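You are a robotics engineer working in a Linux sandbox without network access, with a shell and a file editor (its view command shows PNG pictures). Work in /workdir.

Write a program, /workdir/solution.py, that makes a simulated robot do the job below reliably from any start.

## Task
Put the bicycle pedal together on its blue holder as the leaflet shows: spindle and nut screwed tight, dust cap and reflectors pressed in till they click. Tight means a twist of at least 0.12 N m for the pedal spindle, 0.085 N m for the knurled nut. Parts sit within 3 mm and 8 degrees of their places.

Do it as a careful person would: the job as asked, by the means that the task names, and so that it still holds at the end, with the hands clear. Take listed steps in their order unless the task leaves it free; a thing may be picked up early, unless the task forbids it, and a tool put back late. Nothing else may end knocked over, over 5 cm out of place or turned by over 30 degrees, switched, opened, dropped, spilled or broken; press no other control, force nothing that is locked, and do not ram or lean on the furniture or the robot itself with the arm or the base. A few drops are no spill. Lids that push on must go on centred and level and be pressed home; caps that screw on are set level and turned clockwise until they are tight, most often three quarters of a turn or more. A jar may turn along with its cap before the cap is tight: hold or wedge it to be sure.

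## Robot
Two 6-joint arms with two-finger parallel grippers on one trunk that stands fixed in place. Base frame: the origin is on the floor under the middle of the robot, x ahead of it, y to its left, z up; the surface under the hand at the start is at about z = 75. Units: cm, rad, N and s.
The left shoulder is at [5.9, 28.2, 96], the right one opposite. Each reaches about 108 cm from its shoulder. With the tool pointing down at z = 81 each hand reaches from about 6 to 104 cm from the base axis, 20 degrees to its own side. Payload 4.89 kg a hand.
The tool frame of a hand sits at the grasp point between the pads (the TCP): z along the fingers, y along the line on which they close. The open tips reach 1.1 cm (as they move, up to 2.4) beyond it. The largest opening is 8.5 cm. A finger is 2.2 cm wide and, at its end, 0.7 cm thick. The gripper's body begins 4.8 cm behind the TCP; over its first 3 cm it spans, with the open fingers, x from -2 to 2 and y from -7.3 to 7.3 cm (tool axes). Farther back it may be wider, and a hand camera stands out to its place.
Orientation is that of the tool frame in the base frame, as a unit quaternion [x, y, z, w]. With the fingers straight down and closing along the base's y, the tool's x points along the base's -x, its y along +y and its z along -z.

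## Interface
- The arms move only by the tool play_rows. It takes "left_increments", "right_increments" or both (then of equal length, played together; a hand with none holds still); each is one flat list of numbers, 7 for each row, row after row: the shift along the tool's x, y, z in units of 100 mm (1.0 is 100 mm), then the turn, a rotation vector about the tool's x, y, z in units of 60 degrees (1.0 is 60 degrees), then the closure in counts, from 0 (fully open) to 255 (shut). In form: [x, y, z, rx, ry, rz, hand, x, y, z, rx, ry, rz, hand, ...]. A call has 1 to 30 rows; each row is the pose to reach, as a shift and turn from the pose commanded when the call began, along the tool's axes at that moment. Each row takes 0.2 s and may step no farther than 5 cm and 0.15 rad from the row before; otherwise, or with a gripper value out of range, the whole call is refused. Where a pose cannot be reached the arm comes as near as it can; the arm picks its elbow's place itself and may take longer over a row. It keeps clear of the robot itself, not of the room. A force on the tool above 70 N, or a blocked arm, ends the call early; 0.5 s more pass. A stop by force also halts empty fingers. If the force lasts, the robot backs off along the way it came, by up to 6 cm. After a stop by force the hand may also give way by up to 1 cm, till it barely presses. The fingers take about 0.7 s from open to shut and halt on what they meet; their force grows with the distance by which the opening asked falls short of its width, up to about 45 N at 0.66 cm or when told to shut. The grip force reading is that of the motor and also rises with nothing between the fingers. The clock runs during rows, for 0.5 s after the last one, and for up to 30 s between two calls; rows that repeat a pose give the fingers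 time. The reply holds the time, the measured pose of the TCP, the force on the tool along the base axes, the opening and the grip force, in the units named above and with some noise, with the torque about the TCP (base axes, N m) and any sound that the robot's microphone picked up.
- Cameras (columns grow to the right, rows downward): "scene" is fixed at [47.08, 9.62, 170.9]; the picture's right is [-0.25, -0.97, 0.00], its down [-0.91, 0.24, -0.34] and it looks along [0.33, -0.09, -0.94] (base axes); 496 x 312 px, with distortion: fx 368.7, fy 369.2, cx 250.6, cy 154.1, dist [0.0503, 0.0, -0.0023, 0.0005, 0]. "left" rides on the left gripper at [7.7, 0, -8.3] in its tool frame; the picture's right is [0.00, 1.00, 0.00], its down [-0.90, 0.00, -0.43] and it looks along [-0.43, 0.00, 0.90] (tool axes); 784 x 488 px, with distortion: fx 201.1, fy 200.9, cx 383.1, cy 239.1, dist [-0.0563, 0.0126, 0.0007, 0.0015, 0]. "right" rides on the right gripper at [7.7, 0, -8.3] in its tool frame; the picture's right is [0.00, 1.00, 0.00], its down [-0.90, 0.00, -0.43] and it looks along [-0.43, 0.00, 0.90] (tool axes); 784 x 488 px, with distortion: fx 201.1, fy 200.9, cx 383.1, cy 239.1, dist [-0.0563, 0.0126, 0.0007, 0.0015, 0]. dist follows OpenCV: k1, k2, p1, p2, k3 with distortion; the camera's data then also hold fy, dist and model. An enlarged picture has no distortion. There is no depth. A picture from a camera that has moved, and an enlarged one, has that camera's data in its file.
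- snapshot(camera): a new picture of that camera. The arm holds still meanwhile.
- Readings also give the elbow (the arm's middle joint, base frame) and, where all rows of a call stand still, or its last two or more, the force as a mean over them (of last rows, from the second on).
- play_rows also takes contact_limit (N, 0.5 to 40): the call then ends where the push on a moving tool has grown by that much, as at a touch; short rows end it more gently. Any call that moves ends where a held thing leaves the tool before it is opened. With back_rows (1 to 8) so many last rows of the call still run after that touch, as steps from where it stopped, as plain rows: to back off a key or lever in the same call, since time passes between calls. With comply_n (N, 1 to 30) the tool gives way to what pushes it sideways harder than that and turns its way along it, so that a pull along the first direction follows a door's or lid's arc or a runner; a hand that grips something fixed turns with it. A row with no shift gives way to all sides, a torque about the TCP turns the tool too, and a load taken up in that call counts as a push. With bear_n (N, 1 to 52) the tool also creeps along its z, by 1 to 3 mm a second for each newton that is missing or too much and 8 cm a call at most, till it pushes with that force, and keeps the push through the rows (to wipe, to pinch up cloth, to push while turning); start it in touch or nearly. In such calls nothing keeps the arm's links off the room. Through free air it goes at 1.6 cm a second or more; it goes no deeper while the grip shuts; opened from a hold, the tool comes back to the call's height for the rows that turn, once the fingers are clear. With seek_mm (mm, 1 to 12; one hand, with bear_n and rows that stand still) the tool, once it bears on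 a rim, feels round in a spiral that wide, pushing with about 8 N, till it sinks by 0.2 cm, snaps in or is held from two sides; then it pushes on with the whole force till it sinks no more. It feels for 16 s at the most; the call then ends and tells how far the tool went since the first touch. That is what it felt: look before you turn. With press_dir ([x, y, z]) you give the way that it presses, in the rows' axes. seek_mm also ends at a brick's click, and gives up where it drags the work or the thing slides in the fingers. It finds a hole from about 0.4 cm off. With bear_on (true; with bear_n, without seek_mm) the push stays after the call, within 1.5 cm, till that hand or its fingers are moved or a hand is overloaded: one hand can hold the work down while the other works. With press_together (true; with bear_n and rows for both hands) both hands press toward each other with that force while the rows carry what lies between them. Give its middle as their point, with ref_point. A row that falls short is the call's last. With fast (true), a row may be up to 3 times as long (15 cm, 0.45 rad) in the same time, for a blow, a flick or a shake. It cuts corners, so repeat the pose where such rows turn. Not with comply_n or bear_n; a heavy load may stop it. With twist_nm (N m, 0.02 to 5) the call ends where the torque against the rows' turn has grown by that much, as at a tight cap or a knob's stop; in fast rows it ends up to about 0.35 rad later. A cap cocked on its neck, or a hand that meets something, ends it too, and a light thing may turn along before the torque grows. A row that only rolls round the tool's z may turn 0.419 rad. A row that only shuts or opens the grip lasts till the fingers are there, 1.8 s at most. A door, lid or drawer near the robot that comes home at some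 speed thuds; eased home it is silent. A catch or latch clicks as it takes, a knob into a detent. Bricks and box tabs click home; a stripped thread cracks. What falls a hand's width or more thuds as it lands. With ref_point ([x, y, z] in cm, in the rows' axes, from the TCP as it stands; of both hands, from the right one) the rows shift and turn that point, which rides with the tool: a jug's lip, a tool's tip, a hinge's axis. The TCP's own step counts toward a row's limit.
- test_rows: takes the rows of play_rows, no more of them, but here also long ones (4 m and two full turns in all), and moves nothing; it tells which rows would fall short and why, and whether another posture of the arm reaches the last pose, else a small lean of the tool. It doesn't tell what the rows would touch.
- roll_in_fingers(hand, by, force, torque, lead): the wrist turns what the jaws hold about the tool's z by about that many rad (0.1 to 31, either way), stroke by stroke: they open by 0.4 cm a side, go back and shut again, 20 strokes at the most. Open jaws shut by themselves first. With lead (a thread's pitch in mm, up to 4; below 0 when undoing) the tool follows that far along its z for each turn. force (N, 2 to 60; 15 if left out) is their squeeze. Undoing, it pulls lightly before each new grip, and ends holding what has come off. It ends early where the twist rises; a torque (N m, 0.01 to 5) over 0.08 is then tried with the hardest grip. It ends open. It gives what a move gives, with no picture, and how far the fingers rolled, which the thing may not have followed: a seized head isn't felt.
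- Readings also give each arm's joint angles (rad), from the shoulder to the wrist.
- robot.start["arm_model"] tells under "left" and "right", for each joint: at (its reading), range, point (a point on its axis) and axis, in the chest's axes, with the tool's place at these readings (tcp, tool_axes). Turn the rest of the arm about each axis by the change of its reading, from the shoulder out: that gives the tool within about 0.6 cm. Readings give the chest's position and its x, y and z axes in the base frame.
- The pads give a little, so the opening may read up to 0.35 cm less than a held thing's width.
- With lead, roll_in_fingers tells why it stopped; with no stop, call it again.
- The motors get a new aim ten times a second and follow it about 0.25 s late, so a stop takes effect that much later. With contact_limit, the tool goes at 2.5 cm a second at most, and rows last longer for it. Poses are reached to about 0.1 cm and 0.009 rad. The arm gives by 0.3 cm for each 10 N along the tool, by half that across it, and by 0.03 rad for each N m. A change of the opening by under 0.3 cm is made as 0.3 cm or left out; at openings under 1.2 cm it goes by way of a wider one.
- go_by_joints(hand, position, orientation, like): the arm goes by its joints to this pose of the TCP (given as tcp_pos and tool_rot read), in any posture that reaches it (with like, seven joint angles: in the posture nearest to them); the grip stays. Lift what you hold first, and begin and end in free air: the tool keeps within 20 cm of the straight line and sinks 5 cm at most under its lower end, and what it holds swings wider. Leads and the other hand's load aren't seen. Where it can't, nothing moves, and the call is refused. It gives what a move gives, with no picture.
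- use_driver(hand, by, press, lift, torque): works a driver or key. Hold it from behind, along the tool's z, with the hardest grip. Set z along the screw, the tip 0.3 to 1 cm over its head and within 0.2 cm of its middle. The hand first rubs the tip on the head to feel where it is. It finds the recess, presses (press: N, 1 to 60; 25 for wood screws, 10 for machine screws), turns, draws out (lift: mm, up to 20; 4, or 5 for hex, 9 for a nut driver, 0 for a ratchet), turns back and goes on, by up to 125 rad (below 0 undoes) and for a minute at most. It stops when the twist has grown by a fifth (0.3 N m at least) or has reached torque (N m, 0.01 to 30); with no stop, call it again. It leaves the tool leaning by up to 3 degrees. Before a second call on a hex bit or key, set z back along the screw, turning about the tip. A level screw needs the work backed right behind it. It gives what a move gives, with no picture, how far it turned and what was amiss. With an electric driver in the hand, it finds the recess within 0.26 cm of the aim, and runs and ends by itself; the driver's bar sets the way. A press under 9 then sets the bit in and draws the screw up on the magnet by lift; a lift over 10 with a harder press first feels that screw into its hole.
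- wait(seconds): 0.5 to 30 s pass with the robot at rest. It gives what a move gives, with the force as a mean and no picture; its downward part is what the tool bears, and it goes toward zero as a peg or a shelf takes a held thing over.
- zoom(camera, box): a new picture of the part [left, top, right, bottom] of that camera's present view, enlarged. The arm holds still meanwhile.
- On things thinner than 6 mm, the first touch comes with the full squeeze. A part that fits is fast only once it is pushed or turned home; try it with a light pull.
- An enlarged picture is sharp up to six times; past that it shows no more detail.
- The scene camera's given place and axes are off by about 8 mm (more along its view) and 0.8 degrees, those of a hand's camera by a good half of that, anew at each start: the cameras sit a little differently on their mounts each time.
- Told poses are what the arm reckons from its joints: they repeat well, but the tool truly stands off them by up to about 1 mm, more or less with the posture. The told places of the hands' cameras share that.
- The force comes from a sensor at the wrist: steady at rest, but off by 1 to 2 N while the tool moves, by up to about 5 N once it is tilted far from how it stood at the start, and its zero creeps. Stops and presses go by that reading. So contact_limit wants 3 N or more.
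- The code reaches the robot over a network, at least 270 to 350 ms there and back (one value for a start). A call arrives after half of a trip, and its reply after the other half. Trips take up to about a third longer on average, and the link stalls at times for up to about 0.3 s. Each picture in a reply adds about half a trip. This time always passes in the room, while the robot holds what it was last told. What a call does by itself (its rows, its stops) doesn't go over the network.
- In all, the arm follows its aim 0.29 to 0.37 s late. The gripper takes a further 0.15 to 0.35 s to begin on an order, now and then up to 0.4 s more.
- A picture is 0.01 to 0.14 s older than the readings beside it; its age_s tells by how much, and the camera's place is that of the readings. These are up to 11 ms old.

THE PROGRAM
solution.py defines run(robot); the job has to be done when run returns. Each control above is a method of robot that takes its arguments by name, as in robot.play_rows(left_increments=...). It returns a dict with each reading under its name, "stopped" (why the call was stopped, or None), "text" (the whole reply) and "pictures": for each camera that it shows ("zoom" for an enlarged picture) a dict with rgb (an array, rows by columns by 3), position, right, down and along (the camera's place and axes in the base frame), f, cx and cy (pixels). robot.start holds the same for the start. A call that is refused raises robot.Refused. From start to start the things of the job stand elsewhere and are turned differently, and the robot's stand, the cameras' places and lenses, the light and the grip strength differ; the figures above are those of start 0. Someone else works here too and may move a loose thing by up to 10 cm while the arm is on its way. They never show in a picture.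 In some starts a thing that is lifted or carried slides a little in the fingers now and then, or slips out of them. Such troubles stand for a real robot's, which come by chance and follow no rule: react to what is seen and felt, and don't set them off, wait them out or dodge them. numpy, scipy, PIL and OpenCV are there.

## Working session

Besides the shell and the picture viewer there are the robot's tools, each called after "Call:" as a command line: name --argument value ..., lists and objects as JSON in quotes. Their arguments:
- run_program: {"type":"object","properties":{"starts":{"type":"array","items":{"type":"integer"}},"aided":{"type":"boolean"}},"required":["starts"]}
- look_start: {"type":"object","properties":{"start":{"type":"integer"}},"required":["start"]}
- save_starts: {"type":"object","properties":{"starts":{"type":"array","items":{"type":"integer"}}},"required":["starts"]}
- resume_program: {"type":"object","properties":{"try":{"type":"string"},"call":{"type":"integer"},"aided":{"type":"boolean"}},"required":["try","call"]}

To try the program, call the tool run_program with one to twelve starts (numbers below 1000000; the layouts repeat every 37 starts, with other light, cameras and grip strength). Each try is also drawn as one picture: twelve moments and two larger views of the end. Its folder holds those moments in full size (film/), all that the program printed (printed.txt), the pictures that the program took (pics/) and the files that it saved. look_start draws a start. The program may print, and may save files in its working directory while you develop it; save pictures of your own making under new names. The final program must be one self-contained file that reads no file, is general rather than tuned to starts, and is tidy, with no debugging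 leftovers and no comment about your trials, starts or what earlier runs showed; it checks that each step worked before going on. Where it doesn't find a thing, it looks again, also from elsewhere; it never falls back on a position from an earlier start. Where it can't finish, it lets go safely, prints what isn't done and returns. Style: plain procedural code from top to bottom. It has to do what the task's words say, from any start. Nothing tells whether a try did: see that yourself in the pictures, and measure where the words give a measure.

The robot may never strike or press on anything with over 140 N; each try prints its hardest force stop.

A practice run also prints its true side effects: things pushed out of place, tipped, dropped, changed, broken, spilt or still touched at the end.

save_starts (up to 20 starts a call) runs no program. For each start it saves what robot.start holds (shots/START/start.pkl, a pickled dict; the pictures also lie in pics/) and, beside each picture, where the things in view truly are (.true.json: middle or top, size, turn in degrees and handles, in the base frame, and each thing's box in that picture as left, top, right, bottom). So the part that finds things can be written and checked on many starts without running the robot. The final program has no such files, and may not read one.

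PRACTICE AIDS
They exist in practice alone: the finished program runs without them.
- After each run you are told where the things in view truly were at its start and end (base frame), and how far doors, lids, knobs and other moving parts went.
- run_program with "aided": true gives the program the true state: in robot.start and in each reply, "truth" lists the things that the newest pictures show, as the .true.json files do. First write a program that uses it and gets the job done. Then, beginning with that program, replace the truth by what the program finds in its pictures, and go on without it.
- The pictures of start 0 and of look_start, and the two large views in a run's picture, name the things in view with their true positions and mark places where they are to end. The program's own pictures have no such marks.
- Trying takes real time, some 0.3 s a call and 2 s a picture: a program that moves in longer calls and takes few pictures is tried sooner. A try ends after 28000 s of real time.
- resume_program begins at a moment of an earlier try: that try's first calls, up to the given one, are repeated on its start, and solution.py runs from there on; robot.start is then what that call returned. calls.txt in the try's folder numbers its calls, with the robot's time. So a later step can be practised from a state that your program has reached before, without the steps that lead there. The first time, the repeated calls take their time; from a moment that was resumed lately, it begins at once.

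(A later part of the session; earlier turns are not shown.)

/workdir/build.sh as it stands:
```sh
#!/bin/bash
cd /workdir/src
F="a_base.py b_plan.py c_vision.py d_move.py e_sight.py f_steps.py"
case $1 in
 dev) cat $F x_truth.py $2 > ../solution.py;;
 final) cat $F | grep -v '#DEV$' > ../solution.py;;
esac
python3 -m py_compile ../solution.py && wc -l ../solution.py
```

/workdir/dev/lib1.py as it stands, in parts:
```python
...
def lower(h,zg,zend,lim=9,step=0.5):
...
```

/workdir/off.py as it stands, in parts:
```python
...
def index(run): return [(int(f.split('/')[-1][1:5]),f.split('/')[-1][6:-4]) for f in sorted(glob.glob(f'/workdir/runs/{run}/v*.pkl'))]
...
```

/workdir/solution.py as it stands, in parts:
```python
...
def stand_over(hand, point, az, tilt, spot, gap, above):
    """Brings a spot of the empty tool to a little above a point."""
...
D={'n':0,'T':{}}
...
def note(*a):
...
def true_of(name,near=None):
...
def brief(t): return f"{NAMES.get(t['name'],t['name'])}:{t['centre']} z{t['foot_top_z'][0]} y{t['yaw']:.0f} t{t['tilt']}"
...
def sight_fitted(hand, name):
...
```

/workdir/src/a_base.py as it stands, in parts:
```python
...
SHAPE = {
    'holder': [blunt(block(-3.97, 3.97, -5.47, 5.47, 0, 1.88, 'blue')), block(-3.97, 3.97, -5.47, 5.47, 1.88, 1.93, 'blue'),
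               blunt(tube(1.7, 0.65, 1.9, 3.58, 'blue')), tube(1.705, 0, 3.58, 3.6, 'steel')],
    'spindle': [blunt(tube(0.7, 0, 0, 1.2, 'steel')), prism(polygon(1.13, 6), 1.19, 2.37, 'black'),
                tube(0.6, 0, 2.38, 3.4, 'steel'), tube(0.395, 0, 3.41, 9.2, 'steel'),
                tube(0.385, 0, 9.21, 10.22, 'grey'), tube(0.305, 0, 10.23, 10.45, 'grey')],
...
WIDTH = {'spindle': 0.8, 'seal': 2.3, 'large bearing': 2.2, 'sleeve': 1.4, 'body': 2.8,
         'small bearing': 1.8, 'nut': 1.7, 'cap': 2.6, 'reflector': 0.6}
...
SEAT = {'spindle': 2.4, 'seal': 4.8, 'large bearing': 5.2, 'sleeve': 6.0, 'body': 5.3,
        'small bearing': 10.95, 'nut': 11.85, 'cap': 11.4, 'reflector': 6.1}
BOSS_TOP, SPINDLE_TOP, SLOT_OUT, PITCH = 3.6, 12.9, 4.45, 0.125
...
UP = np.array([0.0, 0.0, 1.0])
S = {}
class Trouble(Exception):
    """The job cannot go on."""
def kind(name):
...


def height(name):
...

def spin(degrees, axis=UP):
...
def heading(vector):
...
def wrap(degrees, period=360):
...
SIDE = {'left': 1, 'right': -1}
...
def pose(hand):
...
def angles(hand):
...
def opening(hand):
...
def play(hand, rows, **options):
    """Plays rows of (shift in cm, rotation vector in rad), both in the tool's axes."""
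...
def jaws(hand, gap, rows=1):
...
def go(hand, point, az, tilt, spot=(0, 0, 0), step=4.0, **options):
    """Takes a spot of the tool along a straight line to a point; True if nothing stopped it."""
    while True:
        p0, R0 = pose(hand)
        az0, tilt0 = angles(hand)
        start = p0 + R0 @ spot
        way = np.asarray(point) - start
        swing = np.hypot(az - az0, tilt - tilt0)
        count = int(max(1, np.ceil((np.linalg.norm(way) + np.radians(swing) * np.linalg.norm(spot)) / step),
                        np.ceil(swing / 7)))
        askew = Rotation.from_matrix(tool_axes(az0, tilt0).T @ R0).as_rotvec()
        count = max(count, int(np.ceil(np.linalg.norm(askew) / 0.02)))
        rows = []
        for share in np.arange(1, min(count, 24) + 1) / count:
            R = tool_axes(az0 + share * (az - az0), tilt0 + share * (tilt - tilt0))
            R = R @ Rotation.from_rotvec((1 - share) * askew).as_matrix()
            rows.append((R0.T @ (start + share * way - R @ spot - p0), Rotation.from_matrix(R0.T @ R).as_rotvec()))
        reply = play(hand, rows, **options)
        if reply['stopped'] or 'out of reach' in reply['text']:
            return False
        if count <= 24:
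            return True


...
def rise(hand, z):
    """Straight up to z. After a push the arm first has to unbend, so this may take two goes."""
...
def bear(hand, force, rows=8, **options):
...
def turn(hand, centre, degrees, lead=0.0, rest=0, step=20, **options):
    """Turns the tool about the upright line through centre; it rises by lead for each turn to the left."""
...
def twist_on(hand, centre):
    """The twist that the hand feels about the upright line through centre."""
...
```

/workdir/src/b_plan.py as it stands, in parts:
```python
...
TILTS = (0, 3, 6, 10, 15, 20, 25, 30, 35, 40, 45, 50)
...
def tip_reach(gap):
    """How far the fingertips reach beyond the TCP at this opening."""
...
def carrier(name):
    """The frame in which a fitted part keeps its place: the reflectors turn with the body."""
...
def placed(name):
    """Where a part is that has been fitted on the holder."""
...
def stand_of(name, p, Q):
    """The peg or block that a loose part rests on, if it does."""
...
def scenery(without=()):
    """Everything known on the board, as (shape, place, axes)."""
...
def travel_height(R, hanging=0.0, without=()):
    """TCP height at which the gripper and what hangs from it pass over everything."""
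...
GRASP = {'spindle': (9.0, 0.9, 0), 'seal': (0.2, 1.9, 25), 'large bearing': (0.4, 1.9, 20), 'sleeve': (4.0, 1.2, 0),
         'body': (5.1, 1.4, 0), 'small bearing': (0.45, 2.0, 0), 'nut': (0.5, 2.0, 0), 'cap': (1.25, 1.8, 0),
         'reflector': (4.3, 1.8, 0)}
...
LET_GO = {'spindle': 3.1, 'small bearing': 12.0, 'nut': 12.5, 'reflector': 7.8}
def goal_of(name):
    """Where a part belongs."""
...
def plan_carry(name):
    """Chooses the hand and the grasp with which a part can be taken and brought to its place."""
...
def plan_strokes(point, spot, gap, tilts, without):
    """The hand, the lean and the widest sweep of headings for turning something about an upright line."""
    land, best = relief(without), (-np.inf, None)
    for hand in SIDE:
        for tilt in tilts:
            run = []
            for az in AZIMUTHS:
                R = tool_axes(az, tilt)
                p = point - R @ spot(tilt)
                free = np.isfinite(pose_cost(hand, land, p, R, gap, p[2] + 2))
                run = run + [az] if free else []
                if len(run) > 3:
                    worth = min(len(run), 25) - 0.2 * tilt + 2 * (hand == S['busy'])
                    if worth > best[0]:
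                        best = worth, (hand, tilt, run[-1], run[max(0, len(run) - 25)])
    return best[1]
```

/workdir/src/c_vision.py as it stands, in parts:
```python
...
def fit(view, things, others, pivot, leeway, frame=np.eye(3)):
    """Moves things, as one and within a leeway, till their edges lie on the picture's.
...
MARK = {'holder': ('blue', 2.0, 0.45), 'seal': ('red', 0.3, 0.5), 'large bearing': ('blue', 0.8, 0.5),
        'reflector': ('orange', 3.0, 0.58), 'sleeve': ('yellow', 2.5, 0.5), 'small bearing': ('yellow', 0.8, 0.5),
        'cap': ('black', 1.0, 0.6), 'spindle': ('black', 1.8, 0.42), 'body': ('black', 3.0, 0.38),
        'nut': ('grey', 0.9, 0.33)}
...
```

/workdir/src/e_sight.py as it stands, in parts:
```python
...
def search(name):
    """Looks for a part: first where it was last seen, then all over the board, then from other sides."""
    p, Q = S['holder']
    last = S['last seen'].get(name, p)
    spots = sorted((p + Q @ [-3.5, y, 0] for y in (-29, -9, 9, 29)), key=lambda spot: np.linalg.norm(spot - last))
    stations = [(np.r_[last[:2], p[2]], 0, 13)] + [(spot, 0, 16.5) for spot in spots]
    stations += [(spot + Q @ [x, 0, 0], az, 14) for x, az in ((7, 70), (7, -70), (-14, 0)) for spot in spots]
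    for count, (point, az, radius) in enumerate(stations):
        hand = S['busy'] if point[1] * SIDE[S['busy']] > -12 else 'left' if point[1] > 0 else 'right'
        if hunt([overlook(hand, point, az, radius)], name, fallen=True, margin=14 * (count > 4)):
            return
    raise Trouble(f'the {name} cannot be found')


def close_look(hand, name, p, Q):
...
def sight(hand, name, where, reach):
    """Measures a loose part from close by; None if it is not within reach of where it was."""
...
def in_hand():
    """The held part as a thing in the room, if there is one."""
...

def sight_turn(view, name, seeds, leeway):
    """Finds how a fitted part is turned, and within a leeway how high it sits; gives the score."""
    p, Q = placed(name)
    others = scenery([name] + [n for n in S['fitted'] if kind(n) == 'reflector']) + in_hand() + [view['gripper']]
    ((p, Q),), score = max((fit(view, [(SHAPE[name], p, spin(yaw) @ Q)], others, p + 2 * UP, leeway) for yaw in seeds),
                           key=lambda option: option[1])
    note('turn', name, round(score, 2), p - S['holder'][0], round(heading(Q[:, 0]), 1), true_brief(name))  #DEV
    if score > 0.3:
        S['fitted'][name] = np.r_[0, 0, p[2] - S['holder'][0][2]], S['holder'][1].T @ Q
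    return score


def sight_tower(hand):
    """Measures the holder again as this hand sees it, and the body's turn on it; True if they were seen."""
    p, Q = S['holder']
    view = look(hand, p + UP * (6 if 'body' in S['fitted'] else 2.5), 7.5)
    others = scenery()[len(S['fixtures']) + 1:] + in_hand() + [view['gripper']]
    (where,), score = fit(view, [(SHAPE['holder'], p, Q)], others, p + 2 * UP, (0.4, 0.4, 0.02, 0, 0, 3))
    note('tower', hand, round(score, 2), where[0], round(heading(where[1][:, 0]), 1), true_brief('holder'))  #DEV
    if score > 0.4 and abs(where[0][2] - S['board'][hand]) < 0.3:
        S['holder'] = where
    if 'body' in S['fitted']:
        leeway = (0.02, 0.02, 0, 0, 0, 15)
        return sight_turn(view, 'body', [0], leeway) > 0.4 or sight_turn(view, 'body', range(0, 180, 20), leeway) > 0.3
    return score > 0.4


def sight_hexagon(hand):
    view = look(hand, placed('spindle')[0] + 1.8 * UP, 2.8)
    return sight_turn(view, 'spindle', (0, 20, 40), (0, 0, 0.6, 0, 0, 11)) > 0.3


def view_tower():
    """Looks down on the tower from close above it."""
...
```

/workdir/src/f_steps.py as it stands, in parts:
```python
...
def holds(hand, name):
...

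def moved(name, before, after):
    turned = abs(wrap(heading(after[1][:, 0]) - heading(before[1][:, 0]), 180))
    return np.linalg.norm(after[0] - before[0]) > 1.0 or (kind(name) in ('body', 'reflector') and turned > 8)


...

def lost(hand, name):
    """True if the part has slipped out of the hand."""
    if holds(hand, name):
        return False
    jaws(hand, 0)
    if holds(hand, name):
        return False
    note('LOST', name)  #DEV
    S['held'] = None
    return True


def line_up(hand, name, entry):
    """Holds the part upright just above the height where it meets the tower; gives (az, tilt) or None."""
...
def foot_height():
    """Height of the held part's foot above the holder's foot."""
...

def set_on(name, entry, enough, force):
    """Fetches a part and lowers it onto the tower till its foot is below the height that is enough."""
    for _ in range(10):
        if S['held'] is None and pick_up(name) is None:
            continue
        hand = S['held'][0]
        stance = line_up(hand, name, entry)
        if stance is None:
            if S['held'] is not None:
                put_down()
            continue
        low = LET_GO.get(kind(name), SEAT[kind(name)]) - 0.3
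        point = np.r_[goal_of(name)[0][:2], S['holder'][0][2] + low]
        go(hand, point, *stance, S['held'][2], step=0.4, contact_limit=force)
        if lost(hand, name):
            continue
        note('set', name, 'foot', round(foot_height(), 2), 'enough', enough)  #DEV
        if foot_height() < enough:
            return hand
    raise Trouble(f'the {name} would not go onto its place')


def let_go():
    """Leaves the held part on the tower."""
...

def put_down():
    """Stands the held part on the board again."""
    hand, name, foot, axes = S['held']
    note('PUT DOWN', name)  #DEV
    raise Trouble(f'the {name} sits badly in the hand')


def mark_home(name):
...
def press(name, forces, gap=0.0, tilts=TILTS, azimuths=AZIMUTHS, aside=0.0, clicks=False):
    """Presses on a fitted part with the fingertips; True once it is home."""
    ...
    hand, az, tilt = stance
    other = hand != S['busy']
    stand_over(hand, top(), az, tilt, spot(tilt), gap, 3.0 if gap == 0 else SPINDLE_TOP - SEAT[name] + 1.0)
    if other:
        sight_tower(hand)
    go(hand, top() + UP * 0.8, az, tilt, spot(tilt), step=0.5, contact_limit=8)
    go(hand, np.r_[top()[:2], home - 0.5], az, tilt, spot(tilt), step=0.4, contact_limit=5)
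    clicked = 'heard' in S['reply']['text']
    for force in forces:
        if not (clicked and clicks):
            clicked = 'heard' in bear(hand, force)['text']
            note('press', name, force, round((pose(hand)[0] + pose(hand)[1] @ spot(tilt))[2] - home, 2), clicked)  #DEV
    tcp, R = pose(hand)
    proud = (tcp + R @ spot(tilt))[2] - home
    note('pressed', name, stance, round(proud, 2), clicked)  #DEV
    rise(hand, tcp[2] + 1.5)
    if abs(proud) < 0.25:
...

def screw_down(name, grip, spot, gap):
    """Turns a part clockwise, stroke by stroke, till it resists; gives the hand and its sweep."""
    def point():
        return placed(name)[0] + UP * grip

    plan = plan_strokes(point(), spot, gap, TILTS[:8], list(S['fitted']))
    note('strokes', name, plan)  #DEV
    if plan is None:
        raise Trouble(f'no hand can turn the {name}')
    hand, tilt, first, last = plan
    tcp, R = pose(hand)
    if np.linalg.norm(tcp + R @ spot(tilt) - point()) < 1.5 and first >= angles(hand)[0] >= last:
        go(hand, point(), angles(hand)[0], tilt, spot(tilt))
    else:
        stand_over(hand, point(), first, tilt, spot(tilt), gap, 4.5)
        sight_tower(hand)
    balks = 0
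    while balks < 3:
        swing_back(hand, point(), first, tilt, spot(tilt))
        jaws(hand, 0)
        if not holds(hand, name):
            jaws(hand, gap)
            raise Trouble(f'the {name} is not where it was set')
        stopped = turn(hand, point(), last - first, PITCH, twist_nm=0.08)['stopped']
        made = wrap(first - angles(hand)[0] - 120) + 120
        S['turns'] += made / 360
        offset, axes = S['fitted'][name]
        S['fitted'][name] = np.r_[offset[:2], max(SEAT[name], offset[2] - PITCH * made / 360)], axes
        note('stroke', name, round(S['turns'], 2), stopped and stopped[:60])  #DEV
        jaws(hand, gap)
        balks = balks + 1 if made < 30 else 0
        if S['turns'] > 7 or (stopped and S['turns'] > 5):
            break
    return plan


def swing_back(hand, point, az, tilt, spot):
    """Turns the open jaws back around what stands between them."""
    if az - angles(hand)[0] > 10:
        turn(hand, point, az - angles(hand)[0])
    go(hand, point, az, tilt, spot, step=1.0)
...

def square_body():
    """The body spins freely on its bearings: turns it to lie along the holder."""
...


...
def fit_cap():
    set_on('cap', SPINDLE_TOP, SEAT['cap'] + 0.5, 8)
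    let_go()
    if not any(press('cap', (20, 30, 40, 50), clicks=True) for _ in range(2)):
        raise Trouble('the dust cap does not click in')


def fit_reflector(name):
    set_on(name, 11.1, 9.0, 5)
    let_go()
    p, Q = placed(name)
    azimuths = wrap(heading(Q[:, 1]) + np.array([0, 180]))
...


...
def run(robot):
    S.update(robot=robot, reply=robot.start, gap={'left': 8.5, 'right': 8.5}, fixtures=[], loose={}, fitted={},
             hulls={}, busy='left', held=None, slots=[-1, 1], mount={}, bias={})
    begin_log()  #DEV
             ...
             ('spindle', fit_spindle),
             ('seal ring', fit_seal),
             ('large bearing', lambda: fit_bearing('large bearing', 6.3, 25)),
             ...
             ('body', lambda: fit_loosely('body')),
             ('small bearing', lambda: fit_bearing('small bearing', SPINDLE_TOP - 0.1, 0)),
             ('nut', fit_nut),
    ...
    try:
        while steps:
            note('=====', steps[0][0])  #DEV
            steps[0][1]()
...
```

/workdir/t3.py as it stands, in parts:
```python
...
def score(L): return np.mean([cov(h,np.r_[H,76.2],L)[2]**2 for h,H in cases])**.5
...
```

```bash
cd /workdir/runs; for r in 0 6 19 1; do echo "== $r"; sed -n '/===== nut/,$p' 021_start$r/log.txt | grep -E "twist|tightened|truth|pressed|stroke nut [56]" | sed 's/^#[0-9]* t=[0-9]* //; s/twist \([-0-9]*\) \([-0-9.]*\) .*/\1:\2/' | tr '\n' ' ' | cut -c1-1100; echo; done;  for r in 0 6 19 1; do echo "== $r"; sed -n '/===== spindle/,/===== seal/p' 021_start$r/log.txt | grep -E "twist|tightened|fitted|hex|stroke spindle [56]" | sed 's/^#[0-9]* t=[0-9]* //; s/twist \([-0-9]*\) \([-0-9.]*\) .*/\1:\2/' | tr '\n' ' ' | cut -c1-1100; echo; done; grep -il "tight\|twist" 021_start0/* 2>/dev/null; ls 021_start0 | grep -v pkl
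```

```text
== 0
twisted in nut 12.6 stroke nut 5.49 None stroke nut 5.97 stopped in row 11 (left hand): the torque grew by the amount 82:0.085 78:0.065 74:0.095 70:0.06 66:0.105 62:0.16 tightened 0.13 stroke nut 5.98 stopped in row 2 (left hand): the torque grew by the amount  82:0.11 78:0.118 74:0.115 70:0.075 66:0.095 62:0.157 tightened 0.13 pressed nut ('left', (0.0), 0) 0.14 False    truth small bearing:[84.1, 4.0, 87.5] z87.1 y-115 t0 | nut:[84.1, 4.0, 88.5] z88.1 y-40 t0 | holder:[84.1, 4.0, 78.0] z76.2 y-91 t0 pressed cap ('left', (0.0), 0) -0.1 True    truth nut:[84.1, 4.0, 88.5] z88.1 y-40 t0 | cap:[84.1, 4.0, 88.6] z87.6 y-150 t0 | holder:[84.1, 4.0, 78.0] z76.2 y-91 t0    truth nut:[84.1, 4.0, 88.5] z88.1 y-40 t0 | cap:[84.1, 4.0, 88.6] z87.6 y-150 t0 | holder:[84.1, 4.0, 78.0] z76.2 y-91 t0 pressed reflector 1 ('right', (0.0), 0) -0.09 True    truth cap:[84.1, 3.9, 88.6] z87.6 y-149 t1 | reflector:[84.2, -0.5, 84.8] z82.3 y-89 t1 | reflector:[92.5, -26.0, 79.1] z76.6 y-90 t0 | holder:[84.1, 4.0, 78.0] z76.2 y-91 t0 pressed reflector 2 ('left', (1.0), 0) -0.1 True    truth reflector:[84.1

== 6
twisted in nut 12.6 stroke nut 5.49 None stroke nut 5.98 stopped in row 10 (right hand): the torque grew by the amoun 82:0.1 78:0.11 74:0.11 70:0.075 66:0.137 62:0.105 58:0.09 54:0.09 50:0.04 42:0.08 38:0.19 tightened 0.133 pressed nut ('right', (0.0), 0) 0.29 False stroke nut 5.99 stopped in row 2 (right hand): the torque grew by the amount 82:0.102 78:0.112 74:0.097 70:0.092 66:0.154 tightened 0.127 pressed nut ('right', (0.0), 0) 0.28 False stroke nut 5.99 stopped in row 2 (right hand): the torque grew by the amount 82:0.085 78:0.053 75:0.095 70:0.088 66:0.178 tightened 0.145 pressed nut ('right', (0.0), 0) 0.27 False stroke nut 6.0 stopped in row 2 (right hand): the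 torque grew by the amount 82:0.115 78:0.105 74:0.115 70:0.075 67:0.158 tightened 0.14 pressed nut ('right', (0.0), 0) 0.29 False stroke nut 6.0 stopped in row 2 (right hand): the torque grew by the amount 82:0.098 78:0.107 74:0.107 70:0.092 66:0.162 tightened 0.13 pressed nut ('right', (0.0), 0) 0.28 False    truth small bearing:[84.0, -6.0, 87.6] z87.1 y-115 t0 | nut:[84.0, -6.0, 88.5] z88.1 y-60 t0 | holder:[84.0, -

== 19
twisted in nut 12.58 stroke nut 5.21 None stroke nut 5.57 None stroke nut 5.93 None stroke nut 5.97 stopped in row 3 (left hand): the torque grew by the amount  32:0.107 28:0.066 24:0.107 20:0.096 16:0.074 12:0.118 9:0.207 tightened 0.152 pressed nut ('left', (0.0), 10) 0.29 False stroke nut 5.98 stopped in row 2 (left hand): the torque grew by the amount  42:0.165 tightened 0.116 pressed nut ('left', (0.0), 10) 0.27 False stroke nut 5.98 stopped in row 2 (left hand): the torque grew by the amount  42:0.139 38:0.131 34:0.13 30:0.145 26:0.088 22:0.112 18:0.102 14:0.067 10:0.158 tightened 0.101 stroke nut 5.98 stopped in row 2 (left hand): the torque grew by the amount  42:0.165 tightened 0.113 stroke nut 5.99 stopped in row 2 (left hand): the torque grew by the amount  42:0.132 38:0.133 34:0.154 tightened 0.146 pressed nut ('left', (0.0), 10) 0.27 False    truth small bearing:[89.1, 4.0, 87.5] z87.1 y-109 t0 | nut:[89.1, 4.0, 88.5] z88.1 y-31 t0 | holder:[89.1, 4.0, 78.0] z76.2 y-91 t0 

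== 1
twisted in nut 12.56 stroke nut 5.05 None stroke nut 5.49 None stroke nut 5.93 None stroke nut 5.97 stopped in row 4 (left hand): the torque grew by the amount  52:0.087 48:0.117 44:0.074 40:0.077 36:0.138 32:0.104 28:0.097 24:0.077 20:0.047 12:0.085 8:0.099 4:0.119 0:0.097 -4:0.078 -8:0.038 tightened -0.045 stroke nut 5.97 stopped in row 2 (left hand): the torque grew by the amount  82:0.092 78:0.112 74:0.09 70:0.075 66:0.115 63:0.102 58:0.112 54:0.062 50:0.012 42:0.113 38:0.077 35:0.147 30:0.112 26:0.072 22:0.042 tightened -0.063 stroke nut 5.98 stopped in row 2 (left hand): the torque grew by the amount  82:0.078 78:0.117 74:0.118 70:0.093 66:0.171 tightened 0.133 pressed nut ('left', (0.0), 0) 0.26 False stroke nut 5.99 stopped in row 2 (left hand): the torque grew by the amount  82:0.115 78:0.105 74:0.115 70:0.1 66:0.148 62:0.115 58:0.095 54:0.085 50:0.025 42:0.097 38:0.087 34:0.145 30:0.088 26:0.085 22:-0.005 tightened -0.085 stroke nut 5.99 stopped in row 2 (left hand): the torque grew by the amount  82:0.1 78:0.12 74:0.1 70:0.077 66:0.142 62:0.122 58:0.109 54:0.08 50:-0.0 42:

== 0
twisted in spindle 3.15 stroke spindle 5.49 None stroke spindle 5.99 stopped in row 11 (left hand): the torque grew by the amount hex ('left', 30, (80.0), (-130.0)) fitted spindle:[84.0, 4.0, 83.9] z78.6 y-50 t0 62:0.196 59:0.231 tightened 0.139 hex ('left', 30, (80.0), (-130.0)) fitted spindle:[84.1, 4.0, 83.9] z78.6 y-62 t0 51:0.708 tightened 0.586 

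== 6
twisted in spindle 3.16 stroke spindle 5.49 None stroke spindle 5.95 stopped in row 9 (right hand): the torque grew by the amount hex ('right', 30, (130.0), (-80.0)) fitted spindle:[84.0, -6.0, 83.9] z78.6 y-62 t0 110:0.194 106:0.227 tightened 0.144 hex ('right', 30, (130.0), (-80.0)) fitted spindle:[84.0, -6.0, 83.9] z78.6 y-73 t0 100:0.234 tightened 0.157 hex ('right', 30, (130.0), (-80.0)) fitted spindle:[84.0, -6.0, 83.9] z78.6 y-80 t0 92:0.485 tightened 0.357 

== 19
twisted in spindle 3.15 stroke spindle 5.11 None stroke spindle 5.52 None stroke spindle 5.94 stopped in row 19 (left hand): the torque grew by the amount hex ('left', 30, (60.0), (-110.0)) fitted spindle:[89.0, 4.0, 83.9] z78.6 y-54 t0 -2:0.056 -6:0.127 -10:0.153 -14:0.153 -17:0.138 -21:0.23 tightened 0.236 

== 1
twisted in spindle 3.16 stroke spindle 5.49 None stroke spindle 5.99 stopped in row 11 (left hand): the torque grew by the amount hex ('left', 30, (70.0), (-110.0)) fitted spindle:[89.0, 9.0, 83.9] z78.6 y-64 t0 48:0.226 tightened 0.142 hex ('left', 30, (70.0), (-110.0)) fitted spindle:[88.9, 9.0, 83.9] z78.6 y-72 t0 40:0.178 37:0.521 tightened 0.46 

021_start0/log.txt
021_start0/moves.txt
021_start0/solution.py
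calls.txt
film
film.png
log.txt
moves.txt
pics
printed.txt
solution.py
```

```bash
cd /workdir/runs; for r in 0 6 19 1; do echo "== $r"; grep -E " press| set |twisted in|=====" 021_start$r/log.txt | sed 's/^#[0-9]* t=\([0-9]*\) =====/\n[\1]/; s/^#[0-9]* t=[0-9]* //; s/press [a-z ]*[12]* \([0-9][0-9]\) /\1:/; s/False//; s/enough [0-9.]*//' | tr '\n' ' ' | sed 's/ \[/\n[/g' | cut -c1-260; echo; done; grep -h -B1 -A1 "left the tool" 021_start*/moves.txt | cut -c1-250
```

```text
== 0

[0] finding the parts 
[54] spindle set spindle foot 3.17  twisted in spindle 3.15 
[279] seal ring set seal foot 5.75  set seal foot 5.81  set seal foot 4.8  
[329] large bearing set large bearing foot 5.77  twisted in large bearing 5.19 22:0.0  29:-0.01  36:-0.03  43:-0.03  50:-0.04  pressed large bearing ('left', (0.0), 25) -0.04  
[393] sleeve set sleeve foot 6.02  
[418] body set body foot 5.27  
[451] small bearing set small bearing foot 12.75  twisted in small bearing 12.31 22:1.3  29:0.82  36:-0.05  43:-0.05  50:-0.06  pressed small bearing ('left', (0.0), 0) -0.06  
[515] nut set nut foot 12.64  twisted in nut 12.6 pressed nut ('left', (0.0), 0) 0.14  
[791] dust cap set cap foot 11.51  20:0.0  30:-0.1 True pressed cap ('left', (0.0), 0) -0.1 True 
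[856] body in line 
[859] first reflector set reflector 1 foot 7.52  15:-0.09 True pressed reflector 1 ('right', (0.0), 0) -0.09 True 
[902] second reflector set reflector 2 foot 7.63  15:-0.1 True pressed reflector 2 ('left', (1.0), 0) -0.1 True 
[948] last check of the body 

== 6

[0] finding the parts 
[55] spindle set spindle foot 3.19  twisted in spindle 3.16 
[312] seal ring set seal foot 5.12  set seal foot 5.8  set seal foot 5.1  
[361] large bearing set large bearing foot 5.76  twisted in large bearing 5.42 22:0.27  29:0.07  36:0.06  43:0.07  50:0.06  pressed large bearing ('left', (0.0), 25) 0.06  
[425] sleeve set sleeve foot 5.99  
[454] body set body foot 5.3  
[486] small bearing set small bearing foot 12.74  twisted in small bearing 12.37 22:1.07  29:0.12  36:0.11  43:0.1  50:0.09  pressed small bearing ('right', (0.0), 0) 0.09  
[546] nut set nut foot 12.62  twisted in nut 12.6 pressed nut ('right', (0.0), 0) 0.29  pressed nut ('right', (0.0), 0) 0.28  pressed nut ('right', (0.0), 0) 0.27  pressed nut ('right', (0.0), 0) 0.29  pressed nut ('right', (0.0), 0) 0.28  

== 19

[0] finding the parts 
[43] spindle set spindle foot 3.17  twisted in spindle 3.15 
[330] seal ring set seal foot 5.01  
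[357] large bearing set large bearing foot 5.77  twisted in large bearing 5.25 22:0.09  29:0.08  36:0.08  43:0.08  50:0.07  pressed large bearing ('left', (0.0), 25) 0.07  
[417] sleeve set sleeve foot 6.0  
[442] body set body foot 5.31  
[477] small bearing set small bearing foot 12.73  twisted in small bearing 12.12 22:1.09  29:0.04  36:0.02  43:0.02  50:0.01  pressed small bearing ('left', (0.0), 10) 0.01  
[538] nut set nut foot 12.62  twisted in nut 12.58 pressed nut ('left', (0.0), 10) 0.29  pressed nut ('left', (0.0), 10) 0.27  pressed nut ('left', (0.0), 10) 0.27  

== 1

[0] finding the parts 
[46] spindle set spindle foot 3.18  twisted in spindle 3.16 
[277] seal ring set seal foot 5.75  set seal foot 5.02  
[316] large bearing set large bearing foot 5.78  twisted in large bearing 5.38 22:0.47  29:0.13  36:0.13  43:0.12  50:0.12  pressed large bearing ('left', (0.0), 25) 0.12  
[381] sleeve set sleeve foot 6.01  
[409] body set body foot 5.29  
[443] small bearing set small bearing foot 12.77  twisted in small bearing 12.24 22:0.92  29:0.06  36:0.05  43:0.03  50:0.02  pressed small bearing ('left', (0.0), 0) 0.02  
[509] nut set nut foot 12.6  twisted in nut 12.56 pressed nut ('left', (0.0), 0) 0.26  

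#285 t=512.6 l n=1  p=[84.08  4.03 90.31] az=0.2 tilt=0.8 F=[-0.7, 0.5, 25.4] M=[0.11, 0.1, 0.0] w=0.84 g=5.5 
#286 t=514.0 l n=1  p=[84.1   3.99 90.33] az=0.3 tilt=0.3 F=[0.4, -1.0, 0.5] M=[0.13, 0.06, 0.0] w=0.92 g=0.1 ['stopped in row 1 (left hand): the held thing left the tool; the commanded pose is now the measured one']
#286 t=514    text ['stopped in row 1 (left hand): the held thing left the tool; the commanded pose is now the measured one']
#287 t=515.1 l n=1  p=[84.11  3.99 91.81] az=0.2 tilt=0.3 F=[-0.1, -0.2, 0.2] M=[0.03, -0.02, -0.02] w=1.04 g=0.0 
```

```bash
cd /workdir; python3 - <<'E'
s=open('src/a_base.py').read()
s=s.replace("""        reply = play(hand, rows, **options)
        if reply['stopped'] or 'out of reach' in reply['text']:
            return False
""","""        reply = play(hand, rows, **options)
        if S['held'] is None and 'left the tool' in (reply['stopped'] or ''):
            continue
        if reply['stopped'] or 'out of reach' in reply['text']:
            return False
""")
open('src/a_base.py','w').write(s)

s=open('src/b_plan.py').read()
s=s.replace("'nut': (0.5, 2.0, 0)","'nut': (0.6, 2.0, 0)")
s=s.replace("if len(run) > 3:\n                    worth = min(len(run), 25)","if len(run) > 3:\n                    worth = min(len(run), 25)")
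open('src/b_plan.py','w').write(s)

s=open('src/e_sight.py').read()
a=s.index("def sight_turn"); b=s.index("def sight_tower")
s=s[:a]+'''def sight_fitted(view, name, seeds, leeway, least):
    """Finds how a part on the tower is turned and how high it sits; True if it shows with at least this score."""
    start, Q = placed(name)
    riders = [n for n in S['fitted'] if name == 'body' and kind(n) == 'reflector']
    others = scenery([name] + riders) + in_hand() + [view['gripper']]
    ((p, Q),), score = max((fit(view, [(SHAPE[kind(name)], start, spin(yaw) @ Q)], others, start + UP * height(name) / 2, leeway)
                            for yaw in seeds), key=lambda option: option[1])
    note('fitted', name, round(score, 2), p - S['holder'][0], round(heading(Q[:, 0]), 1), brief(true_of(name, p)))  #DEV
    if score < least or np.linalg.norm((p - start)[:2]) > 0.7:
        return False
    z = max(p[2] - S['holder'][0][2], SEAT[kind(name)])
    S['fitted'][name] = np.r_[S['fitted'][name][0][:2], z], carrier(name)[1].T @ Q
    return True


'''+s[b:]
s=s.replace("""        return sight_turn(view, 'body', [0], leeway) > 0.4 or sight_turn(view, 'body', range(0, 180, 20), leeway) > 0.3
""","""        return sight_fitted(view, 'body', [0], leeway, 0.4) or sight_fitted(view, 'body', range(0, 180, 20), leeway, 0.3)
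""")
s=s.replace("return sight_turn(view, 'spindle', (0, 20, 40), (0, 0, 0.6, 0, 0, 11)) > 0.3","return sight_fitted(view, 'spindle', (0, 20, 40), (0, 0, 0.6, 0, 0, 11), 0.3)")
s=s.replace("""    for count, (point, az, radius) in enumerate(stations):
""","""    for count, (point, az, radius) in enumerate(stations):
        if count == 9:
            S['mistakes'].clear()
""")
s+='''

def on_tower(name):
    """Looks whether a part sits on its place or a little above it."""
    hand = S['busy']
    rise(hand, travel_height(pose(hand)[1]))
    p, Q = goal_of(name)
    holder, axes = carrier(name)
    S['fitted'][name] = axes.T @ (p + 0.9 * UP - holder), axes.T @ Q
    for again in (np.linalg.norm((pose(hand)[0] - p)[:2]) > 5, True):
        if again:
            view_tower()
        view = close_look(S['busy'], name, *placed(name))
        seeds = {'spindle': (0, 20, 40), 'body': (0, 20, -20)}.get(name, [0])
        if sight_fitted(view, name, seeds, (0.1, 0.1, 1.2, 0, 0, 11 * (len(seeds) > 1)), 0.65 * MARK[kind(name)][2]):
            return True
    del S['fitted'][name]
    return False
'''
open('src/e_sight.py','w').write(s)

s=open('src/f_steps.py').read()
a=s.index("def moved("); b=s.index("def lost(")
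s=s[:a]+'''def forget(name):
    """Takes a part off the map of the board; the stand that it rested on stays."""
    p, Q = S['loose'].pop(name)
    S['last seen'][name] = p
    if stand_of(name, p, Q):
        S['fixtures'].append((stand_of(name, p, Q), p, Q))


def still_there(hand, name, reach):
    """Looks at a loose part again and keeps what was seen; False if it is gone or stands otherwise."""
    p, Q = before = S['loose'].pop(name)
    seen = sight(hand, name, before, reach)
    S['loose'][name] = seen or before
    if seen is None:
        S['mistakes'].append((kind(name), p))
        forget(name)
        return False
    turned = abs(wrap(heading(seen[1][:, 0]) - heading(Q[:, 0]), 180))
    return np.abs((seen[0] - p) / [0.8, 0.8, 0.3]).max() < 1 and (turned < 12 or name == 'spindle')


def pick_up(name):
    """Takes a part into a hand and returns that hand, or None if this try failed."""
    if name not in S['loose']:
        search(name)
    if S['loose'][name][1][2, 2] < 0.9:  #DEV
        raise Trouble('fallen')  #DEV
    plan = plan_carry(name)
    note('plan', name, plan, S['loose'][name][0])  #DEV
    if plan is None:
        raise Trouble(f'no hand can bring the {name} from where it is to its place')
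    hand, az, tilt, grip, spot, gap = plan

    def point():
        p, Q = S['loose'][name]
        return p + Q @ grip

    yaw = heading(S['loose'][name][1][:, 0])
    above = height(name) - grip[2] + 2.5
    if not (stand_over(hand, point(), az, tilt, spot, gap, above) and still_there(hand, name, 1.2)):
        return None
    if kind(name) in ('body', 'reflector'):
        az += wrap(heading(S['loose'][name][1][:, 0]) - yaw, 180)
    go(hand, point() + UP * (above - 1.0), az, tilt, spot)
    arrived = go(hand, point(), az, tilt, spot, step=0.5, contact_limit=6)
    if not (still_there(hand, name, 0.4) and arrived):
        return None
    tcp, R = pose(hand)
    if np.linalg.norm(point() - tcp - R @ spot) > 0.2:
        go(hand, point(), az, tilt, spot, step=0.5, contact_limit=6)
    jaws(hand, 0)
    p, Q = S['loose'][name]
    forget(name)
    if not holds(hand, name):
        jaws(hand, gap)
        return None
    tcp, R = pose(hand)
    if kind(name) == 'reflector':
        Q = spin(wrap(heading(R[:, 1]) - heading(Q[:, 0]), 180)) @ Q
    S['held'] = hand, name, R.T @ (p - tcp) * [1, 0, 1], R.T @ Q
    return hand


'''+s[b:]
s=s.replace("""    note('LOST', name)  #DEV
""","""    note('LOST', name)  #DEV
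    S['last seen'][name] = pose(hand)[0]
""")
a=s.index("def set_on("); b=s.index("def put_down(")
s=s[:a]+'''def lower(hand, name, stance, enough, force):
    """Lowers the held part till its foot is below the height that is enough; on a rim it tries a little aside."""
    goal = np.r_[goal_of(name)[0][:2], S['holder'][0][2]]
    low = LET_GO.get(kind(name), SEAT[kind(name)]) - 0.3
    level, way = spin(stance[0]), 0
    for ahead, aside in ((0, 0), (0.12, 0), (-0.12, 0), (0.25, 0), (-0.25, 0), (0, 0.15), (0, -0.15)):
        point = goal + level @ [way * ahead, aside, 0]
        if way:
            go(hand, point + UP * (foot_height() + 0.4), *stance, S['held'][2], step=0.3, contact_limit=12)
        go(hand, point + UP * low, *stance, S['held'][2], step=0.4, contact_limit=force)
        if not lost(hand, name) and foot_height() > enough:
            bear(hand, force + 2, rows=3)
        if S['held'] is None or lost(hand, name):
            return False
        note('set', name, (way * ahead, aside), 'foot', round(foot_height(), 2), 'enough', enough, S['reply'][hand + '_force'] @ level)  #DEV
        if foot_height() < enough:
            return True
        way = way or np.copysign(1, S['reply'][hand + '_force'] @ level[:, 0])
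    return False


def mount(name, entry, enough, force, twist=False):
    """Fetches a part and leaves it on the tower; with twist it gets a sixth of a turn clockwise under a push."""
    for _ in range(12):
        if S['held'] is None and pick_up(name) is None:
            continue
        hand = S['held'][0]
        stance = line_up(hand, name, entry)
        if stance is None and S['held'] is not None:
            put_down()
            continue
        if stance is not None and lower(hand, name, stance, enough, force):
            if twist:
                push = 0.45 * S['reply'][hand + '_grasp_force'] if 'bearing' in name else 4
                bear(hand, push, rows=4)
                turn(hand, goal_of(name)[0], -55, step=4, bear_n=push)
                note('twisted in', name, round(foot_height(), 2))  #DEV
            S['held'], S['last seen'][name] = None, goal_of(name)[0]
            jaws(hand, WIDTH[kind(name)] + 0.8)
        if S['held'] is None and on_tower(name):
            return
    raise Trouble(f'the {name} would not go onto its place')


'''+s[b:]
a=s.index("    for force in forces:"); b=s.index("def screw_down")
s=s[:a]+'''    proud = before = (pose(hand)[0] + pose(hand)[1] @ spot(tilt))[2] - home
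    for count, force in enumerate(forces):
        if clicked if clicks else (count > 1 and proud < 0.2 and before - proud < 0.04):
            break
        clicked = 'heard' in bear(hand, force)['text']
        before, proud = proud, (pose(hand)[0] + pose(hand)[1] @ spot(tilt))[2] - home
        note('press', name, force, round(proud, 2), clicked)  #DEV
    note('pressed', name, stance, round(proud, 2), clicked)  #DEV
    rise(hand, pose(hand)[0][2] + 1.5)
    if abs(proud) < 0.25:
        mark_home(name)
    return abs(proud) < 0.25


'''+s[b:]
a=s.index("def screw_down"); b=s.index("def square_body")
s=s[:a]+'''def screw_down(name, grip, spot, gap):
    """Turns a part clockwise, stroke by stroke, till it resists; gives the hand and its sweep."""
    def point():
        return placed(name)[0] + UP * grip

    plan = plan_strokes(point(), spot, gap, TILTS[:8], list(S['fitted']))
    note('strokes', name, plan)  #DEV
    if plan is None:
        raise Trouble(f'no hand can turn the {name}')
    hand, tilt, first, last = plan
    stand_over(hand, point(), first, tilt, spot(tilt), gap, 4.5)
    sight_tower(hand)
    go(hand, point(), first, tilt, spot(tilt), step=0.5, contact_limit=8)
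    turns, balks = 0.0, 0
    while balks < 2 and turns < 7:
        swing_back(hand, point(), first, tilt, spot(tilt))
        jaws(hand, 0)
        if not holds(hand, name):
            jaws(hand, gap)
            raise Trouble(f'the {name} is not where it was set')
        stopped = turn(hand, point(), last - first, PITCH, twist_nm=0.08)['stopped']
        made = wrap(first - angles(hand)[0] - 120) + 120
        turns += made / 360
        offset, axes = S['fitted'][name]
        S['fitted'][name] = np.r_[offset[:2], max(SEAT[name], offset[2] - PITCH * made / 360)], axes
        note('stroke', name, round(turns, 2), stopped and stopped[:60])  #DEV
        jaws(hand, gap)
        balks = balks + 1 if made < 30 else 0
        if stopped and turns > 5:
            break
    return plan


def swing_back(hand, point, az, tilt, spot):
    """Turns the open jaws back around what stands between them."""
    if az - angles(hand)[0] > 10:
        turn(hand, point, az - angles(hand)[0])
    tcp, R = pose(hand)
    if np.linalg.norm(tcp + R @ spot - point) > 0.08:
        go(hand, point, az, tilt, spot, step=1.0)


def tighten(hand, centre, last, aim, step):
    """Shuts the jaws and turns clockwise, at most to the heading last; True once the twist reaches the aim."""
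    gap = S['gap'][hand]
    zero = 0.0
    for _ in range(3):
        play(hand, [(np.zeros(3), np.zeros(3))] * 2)
        zero += twist_on(hand, centre) / 3
    jaws(hand, 0)
    twist = 0.0
    while twist < aim and angles(hand)[0] - 5 > last:
        turn(hand, centre, -step if twist > 0.08 else -5)
        twist = twist_on(hand, centre) - zero
        note('twist', round(angles(hand)[0]), round(twist, 3), opening(hand))  #DEV
    jaws(hand, gap)
    return twist >= aim


def fit_spindle():
    def shaft_spot(tilt):
        return np.array([0, 0, 1.2])

    def hex_spot(tilt):
        return np.array([0.7, 0, tip_reach(2.0) - 0.35])

    mount('spindle', BOSS_TOP, BOSS_TOP - 0.15, 5, twist=True)
    screw_down('spindle', 9.0, shaft_spot, 2.0)
    for _ in range(6):
        centre = S['holder'][0] + UP * (BOSS_TOP + 0.7)
        plan = plan_strokes(centre, hex_spot, 3.2, (30, 35), ['spindle'])
        note('hex', plan)  #DEV
        if plan is None:
            break
        hand, tilt, first, last = plan
        stand_over(hand, centre, first - 30, tilt, hex_spot(tilt), 3.2, 3.0)
        sight_tower(hand)
        if not sight_hexagon(hand):
            continue
        p, Q = placed('spindle')
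        if p[2] - S['holder'][0][2] > SEAT['spindle'] + 0.2:
            screw_down('spindle', 9.0, shaft_spot, 2.0)
            continue
        centre = np.r_[p[:2], centre[2]]
        az = first - (first - heading(Q[:, 0])) % 60
        go(hand, centre + UP * 1.5, az, tilt, hex_spot(tilt))
        go(hand, centre, az, tilt, hex_spot(tilt), step=0.4, contact_limit=8)
        if tighten(hand, centre, max(last, az - 70), 0.27, 2):
            return mark_home('spindle')
    raise Trouble('the spindle is not tight')


def fit_bearing(name, rest, least_tilt):
    mount(name, SPINDLE_TOP, rest, 8, twist=True)
    if not any(press(name, (22, 29, 36, 43, 50), 1.05, [t for t in TILTS if t >= least_tilt]) for _ in range(3)):
        raise Trouble(f'the {name} does not go home')


def fit_loosely(name):
    mount(name, SPINDLE_TOP, SEAT[name] + 0.35, 8)
    mark_home(name)


def fit_nut():
    def spot(tilt):
        return np.array([0.6 * (tilt > 6), 0, 2.0])

    mount('nut', SPINDLE_TOP, SPINDLE_TOP - 0.1, 5, twist=True)
    for aim in (0.14, 0.125, 0.11, 0.11):
        hand, tilt, first, last = screw_down('nut', 0.6, spot, 2.6)
        passes = 0
        for _ in range(4):
            if passes < 2:
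                centre = placed('nut')[0] + UP * 0.6
                swing_back(hand, centre, first, tilt, spot(tilt))
                passes += tighten(hand, centre, max(last, first - 70), aim, 4)
        if passes == 2 and press('nut', (), 1.05):
            return
    raise Trouble('the nut is not tight')


'''+s[b:]
s=s.replace("""        hand = S['busy']
        view_tower(hand)
        sight_fitted(hand, 'body')
        p, Q = placed('body')""","""        if not view_tower():
            continue
        p, Q = placed('body')""")
s=s.replace("""    set_on('cap', SPINDLE_TOP, SEAT['cap'] + 0.5, 8)
    let_go()
""","""    mount('cap', SPINDLE_TOP, SEAT['cap'] + 0.5, 8)
""").replace("""    set_on(name, 11.1, 9.0, 5)
    let_go()
""","""    mount(name, 11.1, 9.0, 5)
""")
s=s.replace("""hulls={}, busy='left', held=None, slots=[-1, 1], mount={}, bias={})""","""hulls={}, busy='left', held=None, slots=[-1, 1], holder=None, board={}, mistakes=[],
             mount={hand: np.zeros(6) for hand in SIDE})
    S['last seen'] = {}""")
s=s.replace("('seal ring', fit_seal),","('seal ring', lambda: fit_loosely('seal')),").replace("SPINDLE_TOP - 0.1, 0)),","SPINDLE_TOP - 0.06, 0)),")
s=s.replace("""    try:
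        while steps:""","""    steps = steps[:D.get('steps', 99)]  #DEV
    try:
        while steps:""")
open('src/f_steps.py','w').write(s)
E
echo "D['steps']=1" > src/z_survey.py; ./build.sh dev z_survey.py; python3 -m pyflakes solution.py 2>/dev/null | head
```

```text
1556 ../solution.py
```

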